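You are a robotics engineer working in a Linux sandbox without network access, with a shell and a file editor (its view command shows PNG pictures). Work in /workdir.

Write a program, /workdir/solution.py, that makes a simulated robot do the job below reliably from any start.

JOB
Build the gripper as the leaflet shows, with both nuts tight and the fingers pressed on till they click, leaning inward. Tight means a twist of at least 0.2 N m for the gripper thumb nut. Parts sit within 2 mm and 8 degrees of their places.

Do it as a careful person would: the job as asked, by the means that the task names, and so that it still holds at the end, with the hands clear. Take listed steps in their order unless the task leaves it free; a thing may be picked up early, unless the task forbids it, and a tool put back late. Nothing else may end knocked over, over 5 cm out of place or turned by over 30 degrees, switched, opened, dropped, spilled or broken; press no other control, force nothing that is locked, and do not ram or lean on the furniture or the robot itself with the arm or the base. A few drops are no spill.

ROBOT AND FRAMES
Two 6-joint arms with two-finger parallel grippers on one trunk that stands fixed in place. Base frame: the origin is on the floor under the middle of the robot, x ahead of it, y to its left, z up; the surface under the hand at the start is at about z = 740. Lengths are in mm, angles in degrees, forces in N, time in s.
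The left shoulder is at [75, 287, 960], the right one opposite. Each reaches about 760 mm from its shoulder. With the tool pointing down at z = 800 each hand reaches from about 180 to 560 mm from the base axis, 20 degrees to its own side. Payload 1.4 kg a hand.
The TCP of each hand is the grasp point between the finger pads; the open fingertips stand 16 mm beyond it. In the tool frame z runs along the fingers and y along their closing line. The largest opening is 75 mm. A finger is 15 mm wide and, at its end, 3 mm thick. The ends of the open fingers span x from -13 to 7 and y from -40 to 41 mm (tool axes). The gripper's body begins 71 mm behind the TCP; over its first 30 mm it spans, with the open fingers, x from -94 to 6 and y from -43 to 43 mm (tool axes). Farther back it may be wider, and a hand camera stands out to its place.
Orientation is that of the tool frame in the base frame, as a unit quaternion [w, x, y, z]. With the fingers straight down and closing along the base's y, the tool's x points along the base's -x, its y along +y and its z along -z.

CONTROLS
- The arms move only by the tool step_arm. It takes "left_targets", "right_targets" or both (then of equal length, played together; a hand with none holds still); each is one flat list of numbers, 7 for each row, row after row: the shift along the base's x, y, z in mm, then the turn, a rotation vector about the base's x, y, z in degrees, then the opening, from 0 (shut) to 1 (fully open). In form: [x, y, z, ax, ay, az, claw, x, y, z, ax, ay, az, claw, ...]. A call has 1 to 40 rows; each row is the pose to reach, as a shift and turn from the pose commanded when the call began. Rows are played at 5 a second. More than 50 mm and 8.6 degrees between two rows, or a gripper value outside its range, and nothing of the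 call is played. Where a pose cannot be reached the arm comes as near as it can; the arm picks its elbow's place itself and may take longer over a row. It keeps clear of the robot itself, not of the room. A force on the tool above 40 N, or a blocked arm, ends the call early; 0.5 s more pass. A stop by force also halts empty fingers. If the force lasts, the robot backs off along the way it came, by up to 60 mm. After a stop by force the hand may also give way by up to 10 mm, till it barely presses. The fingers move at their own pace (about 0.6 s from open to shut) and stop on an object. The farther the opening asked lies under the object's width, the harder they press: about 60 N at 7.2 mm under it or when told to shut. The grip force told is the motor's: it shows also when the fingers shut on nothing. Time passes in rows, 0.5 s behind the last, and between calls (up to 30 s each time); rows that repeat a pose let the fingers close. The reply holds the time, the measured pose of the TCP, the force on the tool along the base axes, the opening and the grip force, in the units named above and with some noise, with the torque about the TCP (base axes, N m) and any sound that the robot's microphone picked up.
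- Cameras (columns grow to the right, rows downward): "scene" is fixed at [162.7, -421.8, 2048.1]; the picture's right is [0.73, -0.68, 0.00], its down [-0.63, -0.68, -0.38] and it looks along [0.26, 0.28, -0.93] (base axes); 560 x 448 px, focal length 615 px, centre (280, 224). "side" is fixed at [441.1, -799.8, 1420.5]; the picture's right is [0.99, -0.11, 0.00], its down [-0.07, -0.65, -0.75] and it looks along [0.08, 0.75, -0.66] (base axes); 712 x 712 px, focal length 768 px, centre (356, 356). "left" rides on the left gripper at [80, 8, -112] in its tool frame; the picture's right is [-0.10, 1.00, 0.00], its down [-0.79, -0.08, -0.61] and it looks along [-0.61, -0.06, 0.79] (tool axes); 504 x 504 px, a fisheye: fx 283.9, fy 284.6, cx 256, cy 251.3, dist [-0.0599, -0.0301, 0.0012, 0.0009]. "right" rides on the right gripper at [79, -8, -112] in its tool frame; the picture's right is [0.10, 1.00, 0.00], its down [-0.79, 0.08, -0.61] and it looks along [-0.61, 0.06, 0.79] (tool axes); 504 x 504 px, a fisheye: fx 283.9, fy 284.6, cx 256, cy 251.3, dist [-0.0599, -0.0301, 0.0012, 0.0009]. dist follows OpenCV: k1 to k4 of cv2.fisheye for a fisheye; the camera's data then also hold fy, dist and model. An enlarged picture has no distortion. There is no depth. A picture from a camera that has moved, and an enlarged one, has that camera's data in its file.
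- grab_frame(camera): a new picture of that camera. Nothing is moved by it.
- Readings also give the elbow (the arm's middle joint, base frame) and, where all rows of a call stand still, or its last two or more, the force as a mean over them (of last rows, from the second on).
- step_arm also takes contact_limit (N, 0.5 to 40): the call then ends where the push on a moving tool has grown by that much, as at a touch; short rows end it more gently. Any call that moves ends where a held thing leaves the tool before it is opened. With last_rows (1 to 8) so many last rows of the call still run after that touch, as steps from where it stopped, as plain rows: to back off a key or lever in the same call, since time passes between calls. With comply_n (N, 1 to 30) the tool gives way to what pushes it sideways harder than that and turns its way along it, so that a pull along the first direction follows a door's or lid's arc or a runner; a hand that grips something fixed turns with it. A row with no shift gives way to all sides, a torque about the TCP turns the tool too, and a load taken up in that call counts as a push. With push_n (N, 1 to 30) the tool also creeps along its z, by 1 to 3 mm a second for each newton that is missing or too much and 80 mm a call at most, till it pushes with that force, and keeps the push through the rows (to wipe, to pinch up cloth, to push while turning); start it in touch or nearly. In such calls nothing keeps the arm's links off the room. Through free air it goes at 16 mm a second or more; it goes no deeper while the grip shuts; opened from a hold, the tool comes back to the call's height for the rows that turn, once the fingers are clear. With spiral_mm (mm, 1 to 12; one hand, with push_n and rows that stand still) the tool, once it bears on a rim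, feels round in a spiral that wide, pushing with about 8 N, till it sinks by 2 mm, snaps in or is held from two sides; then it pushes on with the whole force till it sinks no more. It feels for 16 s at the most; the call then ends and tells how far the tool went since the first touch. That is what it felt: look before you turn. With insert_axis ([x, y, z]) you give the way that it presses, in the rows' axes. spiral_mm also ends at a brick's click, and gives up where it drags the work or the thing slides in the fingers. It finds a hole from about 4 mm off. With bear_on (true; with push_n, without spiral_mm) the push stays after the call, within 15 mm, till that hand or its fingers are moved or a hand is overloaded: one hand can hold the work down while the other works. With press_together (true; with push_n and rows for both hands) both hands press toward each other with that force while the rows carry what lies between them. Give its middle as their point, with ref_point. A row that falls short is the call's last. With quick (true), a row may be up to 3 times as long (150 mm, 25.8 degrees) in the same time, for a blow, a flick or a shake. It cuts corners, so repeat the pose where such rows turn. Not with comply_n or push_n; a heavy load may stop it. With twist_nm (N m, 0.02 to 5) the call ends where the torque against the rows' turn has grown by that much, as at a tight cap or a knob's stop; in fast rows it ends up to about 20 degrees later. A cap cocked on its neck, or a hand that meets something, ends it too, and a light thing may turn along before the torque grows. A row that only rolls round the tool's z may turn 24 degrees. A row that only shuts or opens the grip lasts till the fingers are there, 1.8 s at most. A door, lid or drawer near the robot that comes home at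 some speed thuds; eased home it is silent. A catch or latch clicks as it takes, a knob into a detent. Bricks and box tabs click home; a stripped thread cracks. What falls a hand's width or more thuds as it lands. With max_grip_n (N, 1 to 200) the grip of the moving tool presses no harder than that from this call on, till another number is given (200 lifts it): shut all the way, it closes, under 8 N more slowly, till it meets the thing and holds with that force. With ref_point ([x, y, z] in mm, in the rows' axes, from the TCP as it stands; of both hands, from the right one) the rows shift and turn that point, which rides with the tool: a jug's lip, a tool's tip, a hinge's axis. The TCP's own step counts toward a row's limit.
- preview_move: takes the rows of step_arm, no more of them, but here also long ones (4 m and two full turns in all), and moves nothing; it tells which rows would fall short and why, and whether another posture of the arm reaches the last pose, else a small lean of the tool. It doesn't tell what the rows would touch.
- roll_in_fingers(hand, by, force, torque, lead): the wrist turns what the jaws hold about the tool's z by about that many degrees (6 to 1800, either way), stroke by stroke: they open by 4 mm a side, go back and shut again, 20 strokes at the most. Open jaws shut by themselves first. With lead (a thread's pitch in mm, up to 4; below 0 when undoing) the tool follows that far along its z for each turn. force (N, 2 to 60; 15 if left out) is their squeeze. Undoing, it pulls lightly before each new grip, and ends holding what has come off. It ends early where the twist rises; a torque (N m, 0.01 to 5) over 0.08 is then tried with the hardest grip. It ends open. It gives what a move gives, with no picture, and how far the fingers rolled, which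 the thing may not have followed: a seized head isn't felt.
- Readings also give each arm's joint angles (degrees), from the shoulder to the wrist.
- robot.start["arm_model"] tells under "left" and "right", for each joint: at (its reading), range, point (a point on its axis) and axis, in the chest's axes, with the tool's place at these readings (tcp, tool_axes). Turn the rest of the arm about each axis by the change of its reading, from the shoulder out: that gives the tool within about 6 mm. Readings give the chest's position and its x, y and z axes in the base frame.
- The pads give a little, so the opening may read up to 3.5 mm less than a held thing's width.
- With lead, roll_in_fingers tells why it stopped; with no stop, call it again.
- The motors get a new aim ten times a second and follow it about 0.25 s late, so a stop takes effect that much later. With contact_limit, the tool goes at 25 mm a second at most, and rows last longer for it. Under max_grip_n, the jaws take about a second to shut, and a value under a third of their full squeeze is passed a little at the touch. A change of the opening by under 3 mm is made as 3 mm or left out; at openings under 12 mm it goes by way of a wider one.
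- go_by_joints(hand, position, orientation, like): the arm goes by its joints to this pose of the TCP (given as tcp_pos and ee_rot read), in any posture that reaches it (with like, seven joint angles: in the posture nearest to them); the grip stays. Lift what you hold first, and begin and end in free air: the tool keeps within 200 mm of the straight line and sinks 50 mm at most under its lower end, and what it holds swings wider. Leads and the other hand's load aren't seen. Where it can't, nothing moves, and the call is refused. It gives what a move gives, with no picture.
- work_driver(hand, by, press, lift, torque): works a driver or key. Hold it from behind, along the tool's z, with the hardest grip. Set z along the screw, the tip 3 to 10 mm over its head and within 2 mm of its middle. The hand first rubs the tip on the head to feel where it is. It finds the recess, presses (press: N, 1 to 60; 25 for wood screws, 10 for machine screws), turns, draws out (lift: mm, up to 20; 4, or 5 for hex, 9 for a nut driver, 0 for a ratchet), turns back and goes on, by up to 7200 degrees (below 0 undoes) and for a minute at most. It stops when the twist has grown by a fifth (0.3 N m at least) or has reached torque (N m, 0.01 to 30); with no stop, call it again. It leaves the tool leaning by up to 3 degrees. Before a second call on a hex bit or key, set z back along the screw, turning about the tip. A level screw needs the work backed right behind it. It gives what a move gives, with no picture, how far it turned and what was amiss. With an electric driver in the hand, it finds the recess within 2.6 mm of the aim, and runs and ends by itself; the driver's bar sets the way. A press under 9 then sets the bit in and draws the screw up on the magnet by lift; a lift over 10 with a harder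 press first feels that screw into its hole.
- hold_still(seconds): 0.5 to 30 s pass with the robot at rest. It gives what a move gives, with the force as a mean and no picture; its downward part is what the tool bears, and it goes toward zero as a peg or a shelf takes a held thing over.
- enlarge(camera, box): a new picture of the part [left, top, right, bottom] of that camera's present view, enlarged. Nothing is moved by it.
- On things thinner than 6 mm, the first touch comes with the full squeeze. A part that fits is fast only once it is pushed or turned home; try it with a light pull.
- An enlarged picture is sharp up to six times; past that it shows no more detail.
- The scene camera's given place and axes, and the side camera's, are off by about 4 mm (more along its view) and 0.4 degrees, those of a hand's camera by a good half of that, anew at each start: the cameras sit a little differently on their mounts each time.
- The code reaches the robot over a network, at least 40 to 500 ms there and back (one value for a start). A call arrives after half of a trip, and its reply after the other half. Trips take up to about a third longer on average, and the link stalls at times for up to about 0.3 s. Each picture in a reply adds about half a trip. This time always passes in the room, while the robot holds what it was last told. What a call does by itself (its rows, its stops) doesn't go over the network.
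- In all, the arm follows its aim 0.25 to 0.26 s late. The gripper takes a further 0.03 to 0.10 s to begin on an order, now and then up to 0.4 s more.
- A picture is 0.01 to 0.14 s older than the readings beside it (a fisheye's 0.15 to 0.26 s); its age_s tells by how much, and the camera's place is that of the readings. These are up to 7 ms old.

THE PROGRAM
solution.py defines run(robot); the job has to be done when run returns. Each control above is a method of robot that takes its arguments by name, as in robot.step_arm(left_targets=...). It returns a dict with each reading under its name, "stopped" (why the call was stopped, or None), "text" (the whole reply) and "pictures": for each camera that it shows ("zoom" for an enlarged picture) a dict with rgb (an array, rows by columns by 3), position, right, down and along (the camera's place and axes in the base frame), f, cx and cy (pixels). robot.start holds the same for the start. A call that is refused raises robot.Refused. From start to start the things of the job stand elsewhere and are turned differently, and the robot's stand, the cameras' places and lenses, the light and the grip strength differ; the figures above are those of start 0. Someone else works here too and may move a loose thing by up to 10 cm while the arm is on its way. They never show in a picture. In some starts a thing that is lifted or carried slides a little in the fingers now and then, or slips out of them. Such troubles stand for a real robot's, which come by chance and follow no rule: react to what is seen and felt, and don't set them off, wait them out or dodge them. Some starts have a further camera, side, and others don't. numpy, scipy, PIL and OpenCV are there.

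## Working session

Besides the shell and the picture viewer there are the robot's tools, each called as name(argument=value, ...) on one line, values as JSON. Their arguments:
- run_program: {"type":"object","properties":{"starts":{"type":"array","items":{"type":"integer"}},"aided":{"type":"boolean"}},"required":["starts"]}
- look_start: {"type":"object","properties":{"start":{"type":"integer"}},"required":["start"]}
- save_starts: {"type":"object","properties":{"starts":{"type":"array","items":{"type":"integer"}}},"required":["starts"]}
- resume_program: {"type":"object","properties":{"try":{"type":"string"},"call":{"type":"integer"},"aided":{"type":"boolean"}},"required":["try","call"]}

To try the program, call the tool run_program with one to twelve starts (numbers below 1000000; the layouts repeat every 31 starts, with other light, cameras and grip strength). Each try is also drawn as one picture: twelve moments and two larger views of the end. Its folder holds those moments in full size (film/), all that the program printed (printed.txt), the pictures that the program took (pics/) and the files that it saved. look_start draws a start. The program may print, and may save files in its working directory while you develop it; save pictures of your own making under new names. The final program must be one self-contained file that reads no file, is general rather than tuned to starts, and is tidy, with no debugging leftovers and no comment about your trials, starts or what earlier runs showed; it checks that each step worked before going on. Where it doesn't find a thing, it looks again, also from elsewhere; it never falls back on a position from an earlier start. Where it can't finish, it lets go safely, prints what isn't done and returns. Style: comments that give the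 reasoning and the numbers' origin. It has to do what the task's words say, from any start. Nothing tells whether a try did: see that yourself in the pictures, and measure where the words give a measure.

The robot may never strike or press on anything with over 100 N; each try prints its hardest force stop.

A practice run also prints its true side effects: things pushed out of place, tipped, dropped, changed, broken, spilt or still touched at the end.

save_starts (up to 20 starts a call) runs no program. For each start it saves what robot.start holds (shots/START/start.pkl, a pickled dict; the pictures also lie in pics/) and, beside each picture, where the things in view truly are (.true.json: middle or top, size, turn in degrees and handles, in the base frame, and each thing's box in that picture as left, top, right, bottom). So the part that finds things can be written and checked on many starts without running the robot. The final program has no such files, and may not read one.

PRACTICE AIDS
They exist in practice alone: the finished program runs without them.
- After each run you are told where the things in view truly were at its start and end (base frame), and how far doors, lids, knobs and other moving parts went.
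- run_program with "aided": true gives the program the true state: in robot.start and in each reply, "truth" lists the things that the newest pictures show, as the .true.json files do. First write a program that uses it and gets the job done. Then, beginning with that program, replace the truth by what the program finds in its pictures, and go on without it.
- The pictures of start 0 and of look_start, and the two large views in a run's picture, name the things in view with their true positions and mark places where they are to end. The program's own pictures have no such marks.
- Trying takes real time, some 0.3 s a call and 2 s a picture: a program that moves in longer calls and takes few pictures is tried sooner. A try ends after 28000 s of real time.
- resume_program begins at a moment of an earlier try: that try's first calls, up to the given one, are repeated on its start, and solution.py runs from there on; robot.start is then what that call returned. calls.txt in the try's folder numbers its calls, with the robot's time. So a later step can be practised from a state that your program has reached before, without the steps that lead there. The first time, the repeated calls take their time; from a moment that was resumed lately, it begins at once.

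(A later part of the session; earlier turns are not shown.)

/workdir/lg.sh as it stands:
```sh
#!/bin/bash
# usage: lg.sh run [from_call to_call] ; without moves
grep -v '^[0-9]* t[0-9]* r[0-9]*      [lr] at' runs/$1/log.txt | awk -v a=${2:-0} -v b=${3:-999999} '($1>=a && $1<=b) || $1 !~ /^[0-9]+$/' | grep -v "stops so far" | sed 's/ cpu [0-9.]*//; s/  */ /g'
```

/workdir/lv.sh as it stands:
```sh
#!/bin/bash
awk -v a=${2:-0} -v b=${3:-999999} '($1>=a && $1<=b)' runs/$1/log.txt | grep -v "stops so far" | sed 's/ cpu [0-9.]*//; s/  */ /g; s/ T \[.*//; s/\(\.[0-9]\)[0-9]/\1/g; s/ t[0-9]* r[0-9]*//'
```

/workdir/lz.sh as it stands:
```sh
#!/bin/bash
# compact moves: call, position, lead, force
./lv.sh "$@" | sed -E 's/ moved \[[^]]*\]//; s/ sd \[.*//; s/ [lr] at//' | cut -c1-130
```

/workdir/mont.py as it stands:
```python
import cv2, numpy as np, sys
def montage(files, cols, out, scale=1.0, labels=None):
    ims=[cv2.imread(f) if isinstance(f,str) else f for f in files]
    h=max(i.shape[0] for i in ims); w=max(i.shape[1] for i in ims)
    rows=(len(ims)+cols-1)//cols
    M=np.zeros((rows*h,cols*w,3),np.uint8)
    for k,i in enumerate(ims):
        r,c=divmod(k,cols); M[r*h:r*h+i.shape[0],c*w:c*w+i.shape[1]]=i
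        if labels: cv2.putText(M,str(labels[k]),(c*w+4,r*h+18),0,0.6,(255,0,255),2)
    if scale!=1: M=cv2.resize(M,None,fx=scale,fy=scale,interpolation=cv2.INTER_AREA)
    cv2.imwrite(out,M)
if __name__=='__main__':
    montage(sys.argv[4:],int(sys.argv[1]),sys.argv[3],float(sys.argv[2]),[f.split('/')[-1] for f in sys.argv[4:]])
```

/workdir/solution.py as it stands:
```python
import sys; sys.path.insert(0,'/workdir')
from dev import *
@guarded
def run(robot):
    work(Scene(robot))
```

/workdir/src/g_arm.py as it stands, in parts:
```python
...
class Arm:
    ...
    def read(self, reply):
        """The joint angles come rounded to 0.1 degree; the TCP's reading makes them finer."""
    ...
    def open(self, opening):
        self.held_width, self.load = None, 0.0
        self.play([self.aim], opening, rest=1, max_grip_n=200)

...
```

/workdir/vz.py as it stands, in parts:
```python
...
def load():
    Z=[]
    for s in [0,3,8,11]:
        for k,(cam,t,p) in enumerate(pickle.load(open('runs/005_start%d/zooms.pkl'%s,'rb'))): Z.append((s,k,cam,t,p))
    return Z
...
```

View /workdir/pics/m.png

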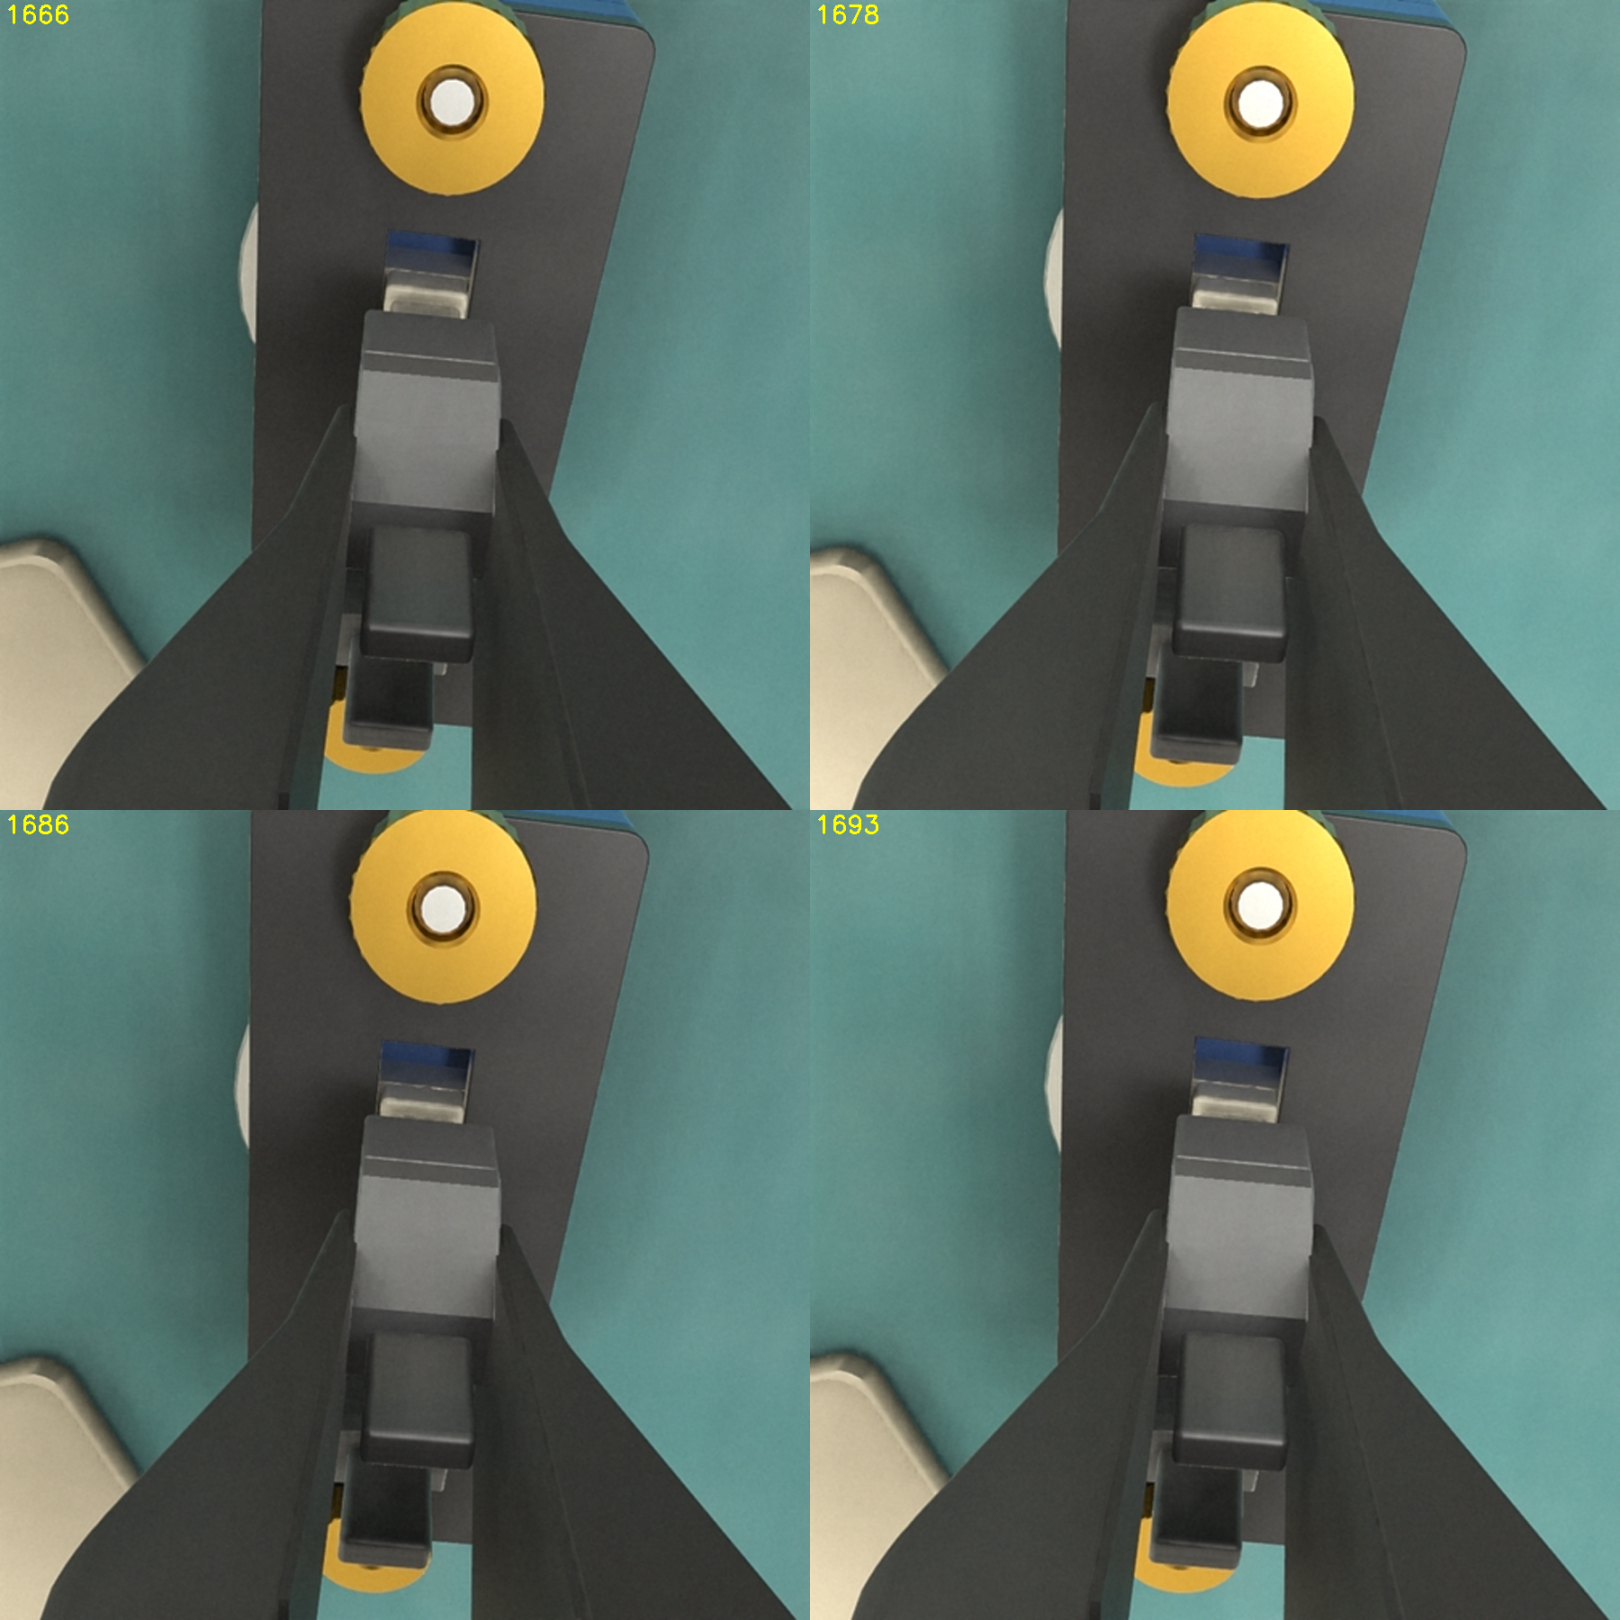

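```bash
cd /workdir; cat > picmap.py <<'E'
import glob,os,json,cv2,numpy as np
def files(run):
    calls=[int(l.split()[0]) for l in open('/workdir/runs/%s/calls.txt'%run) if l.split()[-1] in('enlarge','grab_frame')]
    fs=sorted((f for f in glob.glob('/workdir/runs/%s/pics/*.png'%run) if not os.path.basename(f).startswith('000_')),key=lambda f:int(os.path.basename(f).split('_')[0]))
    if len(calls)!=len(fs): print('picmap',len(calls),len(fs))
    return dict(zip(calls,fs))
def data(f):
    d=json.load(open(f[:-4]+'.json')); d['rgb']=cv2.cvtColor(cv2.imread(f),cv2.COLOR_BGR2RGB); return d
E
python -c "
import picmap; m=picmap.files('025_start993'); print([(k,v.split('/')[-1]) for k,v in m.items() if 1645<k<1700 or k<8]); print(open(m[1675][:-4]+'.json').read())"
```

```text
[(1, '001_scene.png'), (4, '005_scene.png'), (5, '006_zoom.png'), (6, '007_zoom.png'), (7, '008_zoom.png'), (1648, '1717_zoom.png'), (1649, '1718_zoom.png'), (1651, '1720_zoom.png'), (1658, '1727_zoom.png'), (1663, '1732_zoom.png'), (1675, '1744_zoom.png'), (1677, '1746_zoom.png'), (1678, '1747_zoom.png'), (1683, '1752_zoom.png'), (1692, '1761_zoom.png')]
{"position": [488.9, -431.5, 907.5], "right": [-0.9937, -0.0269, 0.1089], "down": [0.0452, 0.7922, 0.6087], "along": [-0.1026, 0.6098, -0.7859], "f": 1074.4, "cx": 235.0, "cy": 331.2, "age_s": 0.205}
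```

```bash
cd /workdir; cat > v2.py <<'E'
import sys,cv2,picmap
from mont import montage
ims=[]
for a in sys.argv[3:]:
    if '_' in a: m=picmap.files(a); continue
    im=cv2.resize(cv2.imread(m[int(a)]),(900,900),interpolation=cv2.INTER_CUBIC); cv2.putText(im,a,(5,25),0,0.9,(0,255,255),2); ims.append(im)
montage(ims,int(sys.argv[1]),'pics/m.png',float(sys.argv[2]))
E
grep "tip +0" runs/025_start993/log.txt | awk '$1>1900{print $1}' | tr '\n' ' '; python v2.py 2 0.9 025_start993 1658 1663 1675 1977
```

```text
1904 1905 1907 1914 1923 1936 1938 1939 1946 1954 1977 1995 1995 1996 1998 1998 1999 1999 2017 2017 2018 2018 
```

View /workdir/pics/m.png

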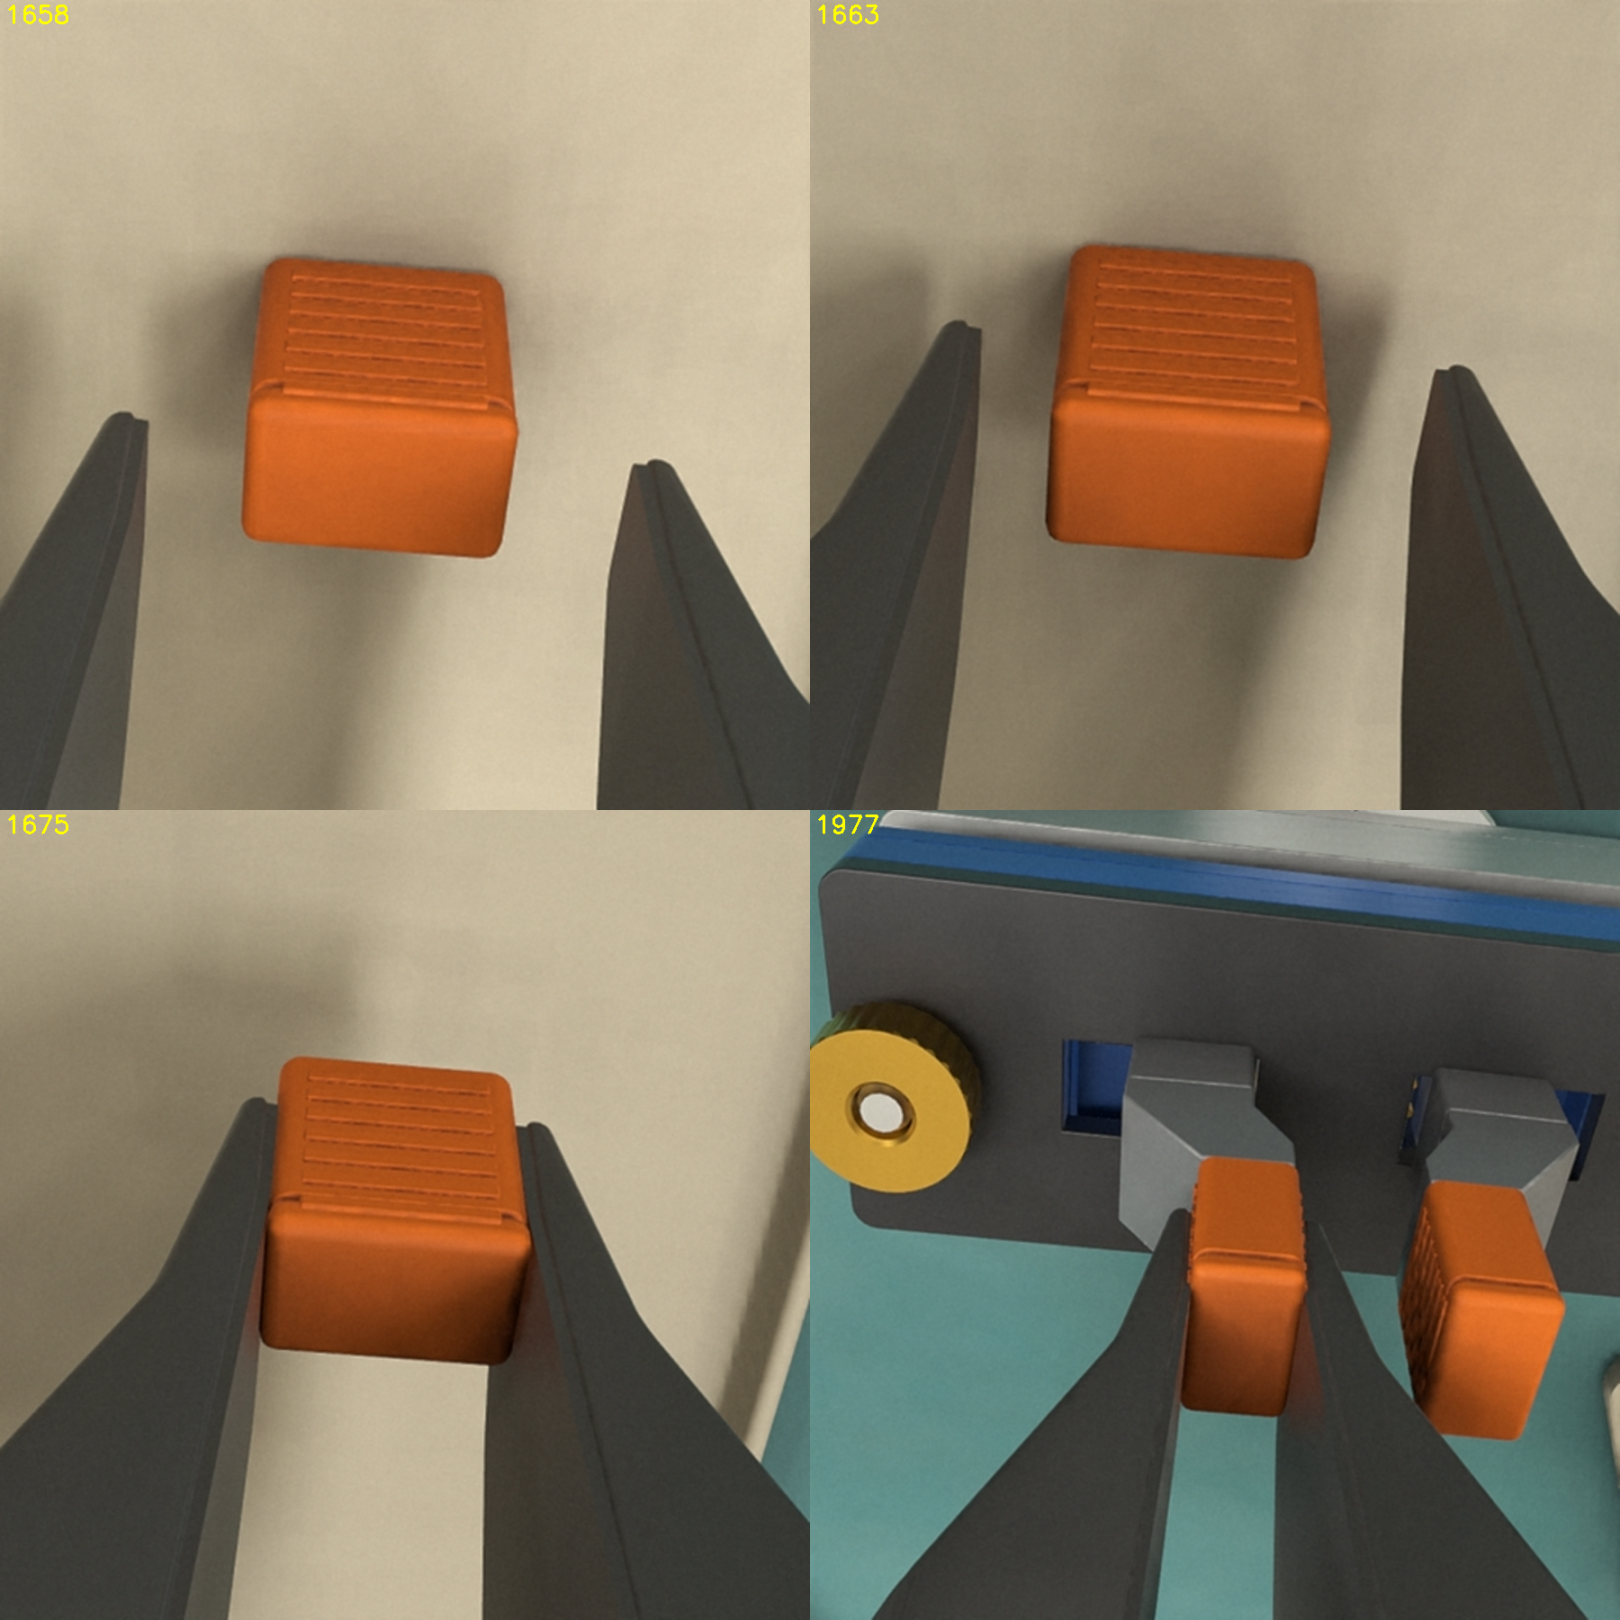

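```bash
cd /workdir; grep -l spiral_mm runs/*/solution.py *.py src_bak1/*.py; echo --; grep -l go_by_joints runs/*/solution.py *.py; echo --; grep -l push_n runs/*/solution.py *.py; echo; ls runs | tr '\n' ' '; ./lz.sh 025_start993 732 744; ./lg.sh 025_start993 742 795 | grep -E "cover|TROUBLE|TEXT" | cut -c1-170
```

```text
runs/016_start0/solution.py
--
--
runs/008_start11/solution.py
runs/008_start38/solution.py
runs/016_start0/solution.py
runs/017_start0/solution.py

001_start0 004_start0 005_start0 005_start11 005_start3 005_start8 006_start11 006_start40 007_start11 007_start38 008_start11 008_start38 009_start0 009_start11 009_start38 009_start5 010_start0 011_start0 012_start0 013_start0 014_start0 015_start0 015_start11 015_start5 016_start0 017_start0 018_start0 019_start0 020_start0 020_start11 020_start5 021_start5 022_start5 023_start0 023_start11 023_start5 023_start8 024_start1 024_start107 024_start150 024_start2 024_start215 024_start23 024_start267 024_start306 024_start34 024_start68 025_start992 025_start993 025_start994 025_start995 732 m158 slider +0 q 0.6 n 358 d [0.0 -0.0 -0.0 -0.0 0.0 -0.0]
732 BUILT slider True [0.2 0.1 -0.0 -0.0 0.2 -0.0] False
732 CHECKPOINT 732 step 8 cover 1
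732 PLAN cover right cost 30.8 width 21.5 goal None tilt 10.0 10.0
733 [287.9 355.0 989.3] aim+ [-37.8 390.7 113.4] lead [-4.7 0.7 0.9] w 28.1 F [3.6 0.4 1.6]
734 [616.7 -315.6 808.8] aim+ [391.4 138.1 -199.8] lead [-4.1 -0.0 -7.9] w 37.9 F [4.9 0.1 1.2]
735 m159 cover +0 q 0.7 n 297 d [8.9 6.2 -2.6 0.0 0.1 -0.2]
736 [613.2 -312.8 790.3] aim+ [4.2 5.2 -7.7] lead [4.6 1.6 2.9] w 37.9 F [-2.9 -0.6 0.1]
737 [618.3 -308.7 776.7] aim+ [7.3 3.1 -3.3] lead [7.6 0.9 12.9] w 37.9 F [5.7 0.6 -2.7]
738 [612.1 -307.9 768.6] aim+ [-17.7 -0.3 -23.0] lead [-4.6 -0.2 -3.1] w 37.9 F [6.1 -0.2 -1.0]
739 [591.3 -309.3 740.0] aim+ [-15.8 -0.9 -22.6] lead [1.1 0.0 0.8] w 37.9 F [5.3 -0.5 -1.8]
740 [618.1 -308.2 757.9] aim+ [-30.1 -1.2 -43.3] lead [-56.5 -1.7 -58.4] w 37.6 F [2.9 0.0 12.6]
741 [611.3 -308.9 768.1] aim+ [-29.9 -1.0 -23.1] lead [-78.8 -2.2 -91.8] w 37.4 F [-1.3 1.5 24.3]
742 STOP stopped in row 3 (right hand): the arm was blocked (hand on something outside); the commanded pose is now the measured on
742 [627.5 -306.6 770.6] aim+ [96.5 3.8 93.0] lead [0.0 0.0 0.0] w 37.9 F [-10.1 -0.1 4.0]
742 TROUBLE the right arm was stopped: stopped in row 3 (right hand): the arm was blocked (hand on something outside); the command
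742 CHECKPOINT 742 trouble
743 [632.5 -304.3 771.1] aim+ [0.0 0.0 0.0] lead [-4.2 0.3 0.6] w 50.1 F [5.0 0.4 1.3]
744 [641.5 -303.5 784.6] aim+ [-0.9 -0.0 3.9] lead [-15.0 -0.6 -8.4] w 50.2 F [-0.6 0.5 2.2]
742 t832 r1292 TROUBLE the right arm was stopped: stopped in row 3 (right hand): the arm was blocked (hand on something outside); the commanded pose is now the measured o
753 t848 r1312 m163 cover +0 NONE d [0.00 0.00 0.00 0.00 0.00 0.00] sd [1.72 2.03 0.95] sw -0.1%
769 t848 r1328 hyp cover 0.88 0.81 344 [626.72 -341.33 752.00] [0.00 0.00 1.00] 90.91
769 t848 r1328 hyp cover 0.88 0.81 344 [626.72 -341.33 757.80] [-0.00 0.00 -1.00] -89.09
772 t848 r1335 m170 cover +0 q 0.82 n 337 d [0.10 -0.05 0.02 -0.01 -0.00 0.12] sd [0.30 0.14 0.68] sw -0.2%
772 t848 r1335 FOUND cover 1.30 [626.83 -340.92 752.00] [-0.00 -0.00 1.00] 91.35
772 t848 r1338 PLAN cover right cost 27.53 width 21.50 goal None tilt 7.00 7.00
774 t869 r1347 m172 cover +0 NONE d [0.00 0.00 0.00 0.00 0.00 0.00] sd [1.78 1.99 0.72] sw -0.2%
774 t869 r1347 TROUBLE the cover isn't where it was
783 t878 r1361 hyp cover 0.72 0.18 324 [352.67 -94.23 740.00] [0.00 0.00 1.00] 142.51
783 t878 r1361 hyp cover 0.72 0.18 325 [352.67 -94.23 745.80] [-0.00 0.00 -1.00] -37.49
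783 t878 r1361 hyp cover 0.67 0.10 314 [357.69 -42.01 740.00] [0.00 0.00 1.00] 29.49
783 t878 r1361 hyp cover 0.67 0.11 314 [357.69 -42.01 745.80] [-0.00 0.00 -1.00] -150.51
783 t878 r1361 hyp cover 0.66 0.15 326 [397.86 -73.14 740.00] [0.00 0.00 1.00] 90.91
783 t878 r1361 hyp cover 0.66 0.15 326 [397.86 -73.14 745.80] [-0.00 0.00 -1.00] -89.09
784 t878 r1363 hyp cover 0.88 0.71 325 [634.75 -334.98 752.00] [0.00 0.00 1.00] 90.91
784 t878 r1363 hyp cover 0.88 0.70 325 [634.75 -334.98 757.80] [-0.00 0.00 -1.00] -89.09
784 t878 r1363 m173 cover +0 q 0.73 n 324 d [-0.31 -0.04 2.05 -0.02 -0.40 -0.21] sd [0.16 0.15 0.35] sw -0.2%
784 t878 r1363 FOUND cover 1.20 [631.51 -336.01 752.01] [-0.00 -0.00 1.00] 91.00
789 t888 r1373 m177 cover +0 q 0.81 n 337 d [-4.38 -4.97 -0.20 -0.02 -0.00 0.23] sd [0.27 0.14 0.58] sw -0.2%
795 t888 r1381 PLAN cover right cost 28.03 width 21.50 goal None tilt 10.02 10.00
```

```bash
cd /workdir; ls; wc -l src/*.py; df -h . | tail -1; ls runs | tail -20
```

```text
__pycache__
an1.py
an10.py
an11.py
an12.py
an13.py
an14.py
an15.py
an2.py
an3.py
an4.py
an5.py
an6.py
an7.py
an8.py
an9.py
cal11.pkl
cal38.pkl
cols.pkl
dev.py
devarm.py
dimfit.py
dims1.py
dims2.py
dims3.py
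dims4.py
dims5.py
dims6.py
ed.py
fl.py
jl.py
jp.py
kin0.py
lg.sh
log.txt
lv.sh
lz.sh
mont.py
o1.txt
o2.txt
ov.sh
picmap.py
pics
rect_leaf.py
runs
shots
solution.py
src
src_bak1
start0
t1.py
t10.py
t11.py
t12.py
t2.py
t3.py
t4.py
t5.py
t6.py
t7.py
t8.py
t9.py
tl.sh
truth.py
v2.py
vz.py
vz2.py
   104 src/a_geom.py
   190 src/b_shape.py
   231 src/c_view.py
    93 src/d_parts.py
    79 src/e_kin.py
    86 src/f_belief.py
   317 src/g_arm.py
    99 src/h_grasp.py
   156 src/i_scene.py
   195 src/j_plan.py
   271 src/k_skill.py
   289 src/l_find.py
   453 src/m_job.py
  2563 total
/dev/vda        252G  4.6G   77G   6% /
021_start5
022_start5
023_start0
023_start11
023_start5
023_start8
024_start1
024_start107
024_start150
024_start2
024_start215
024_start23
024_start267
024_start306
024_start34
024_start68
025_start992
025_start993
025_start994
025_start995
```

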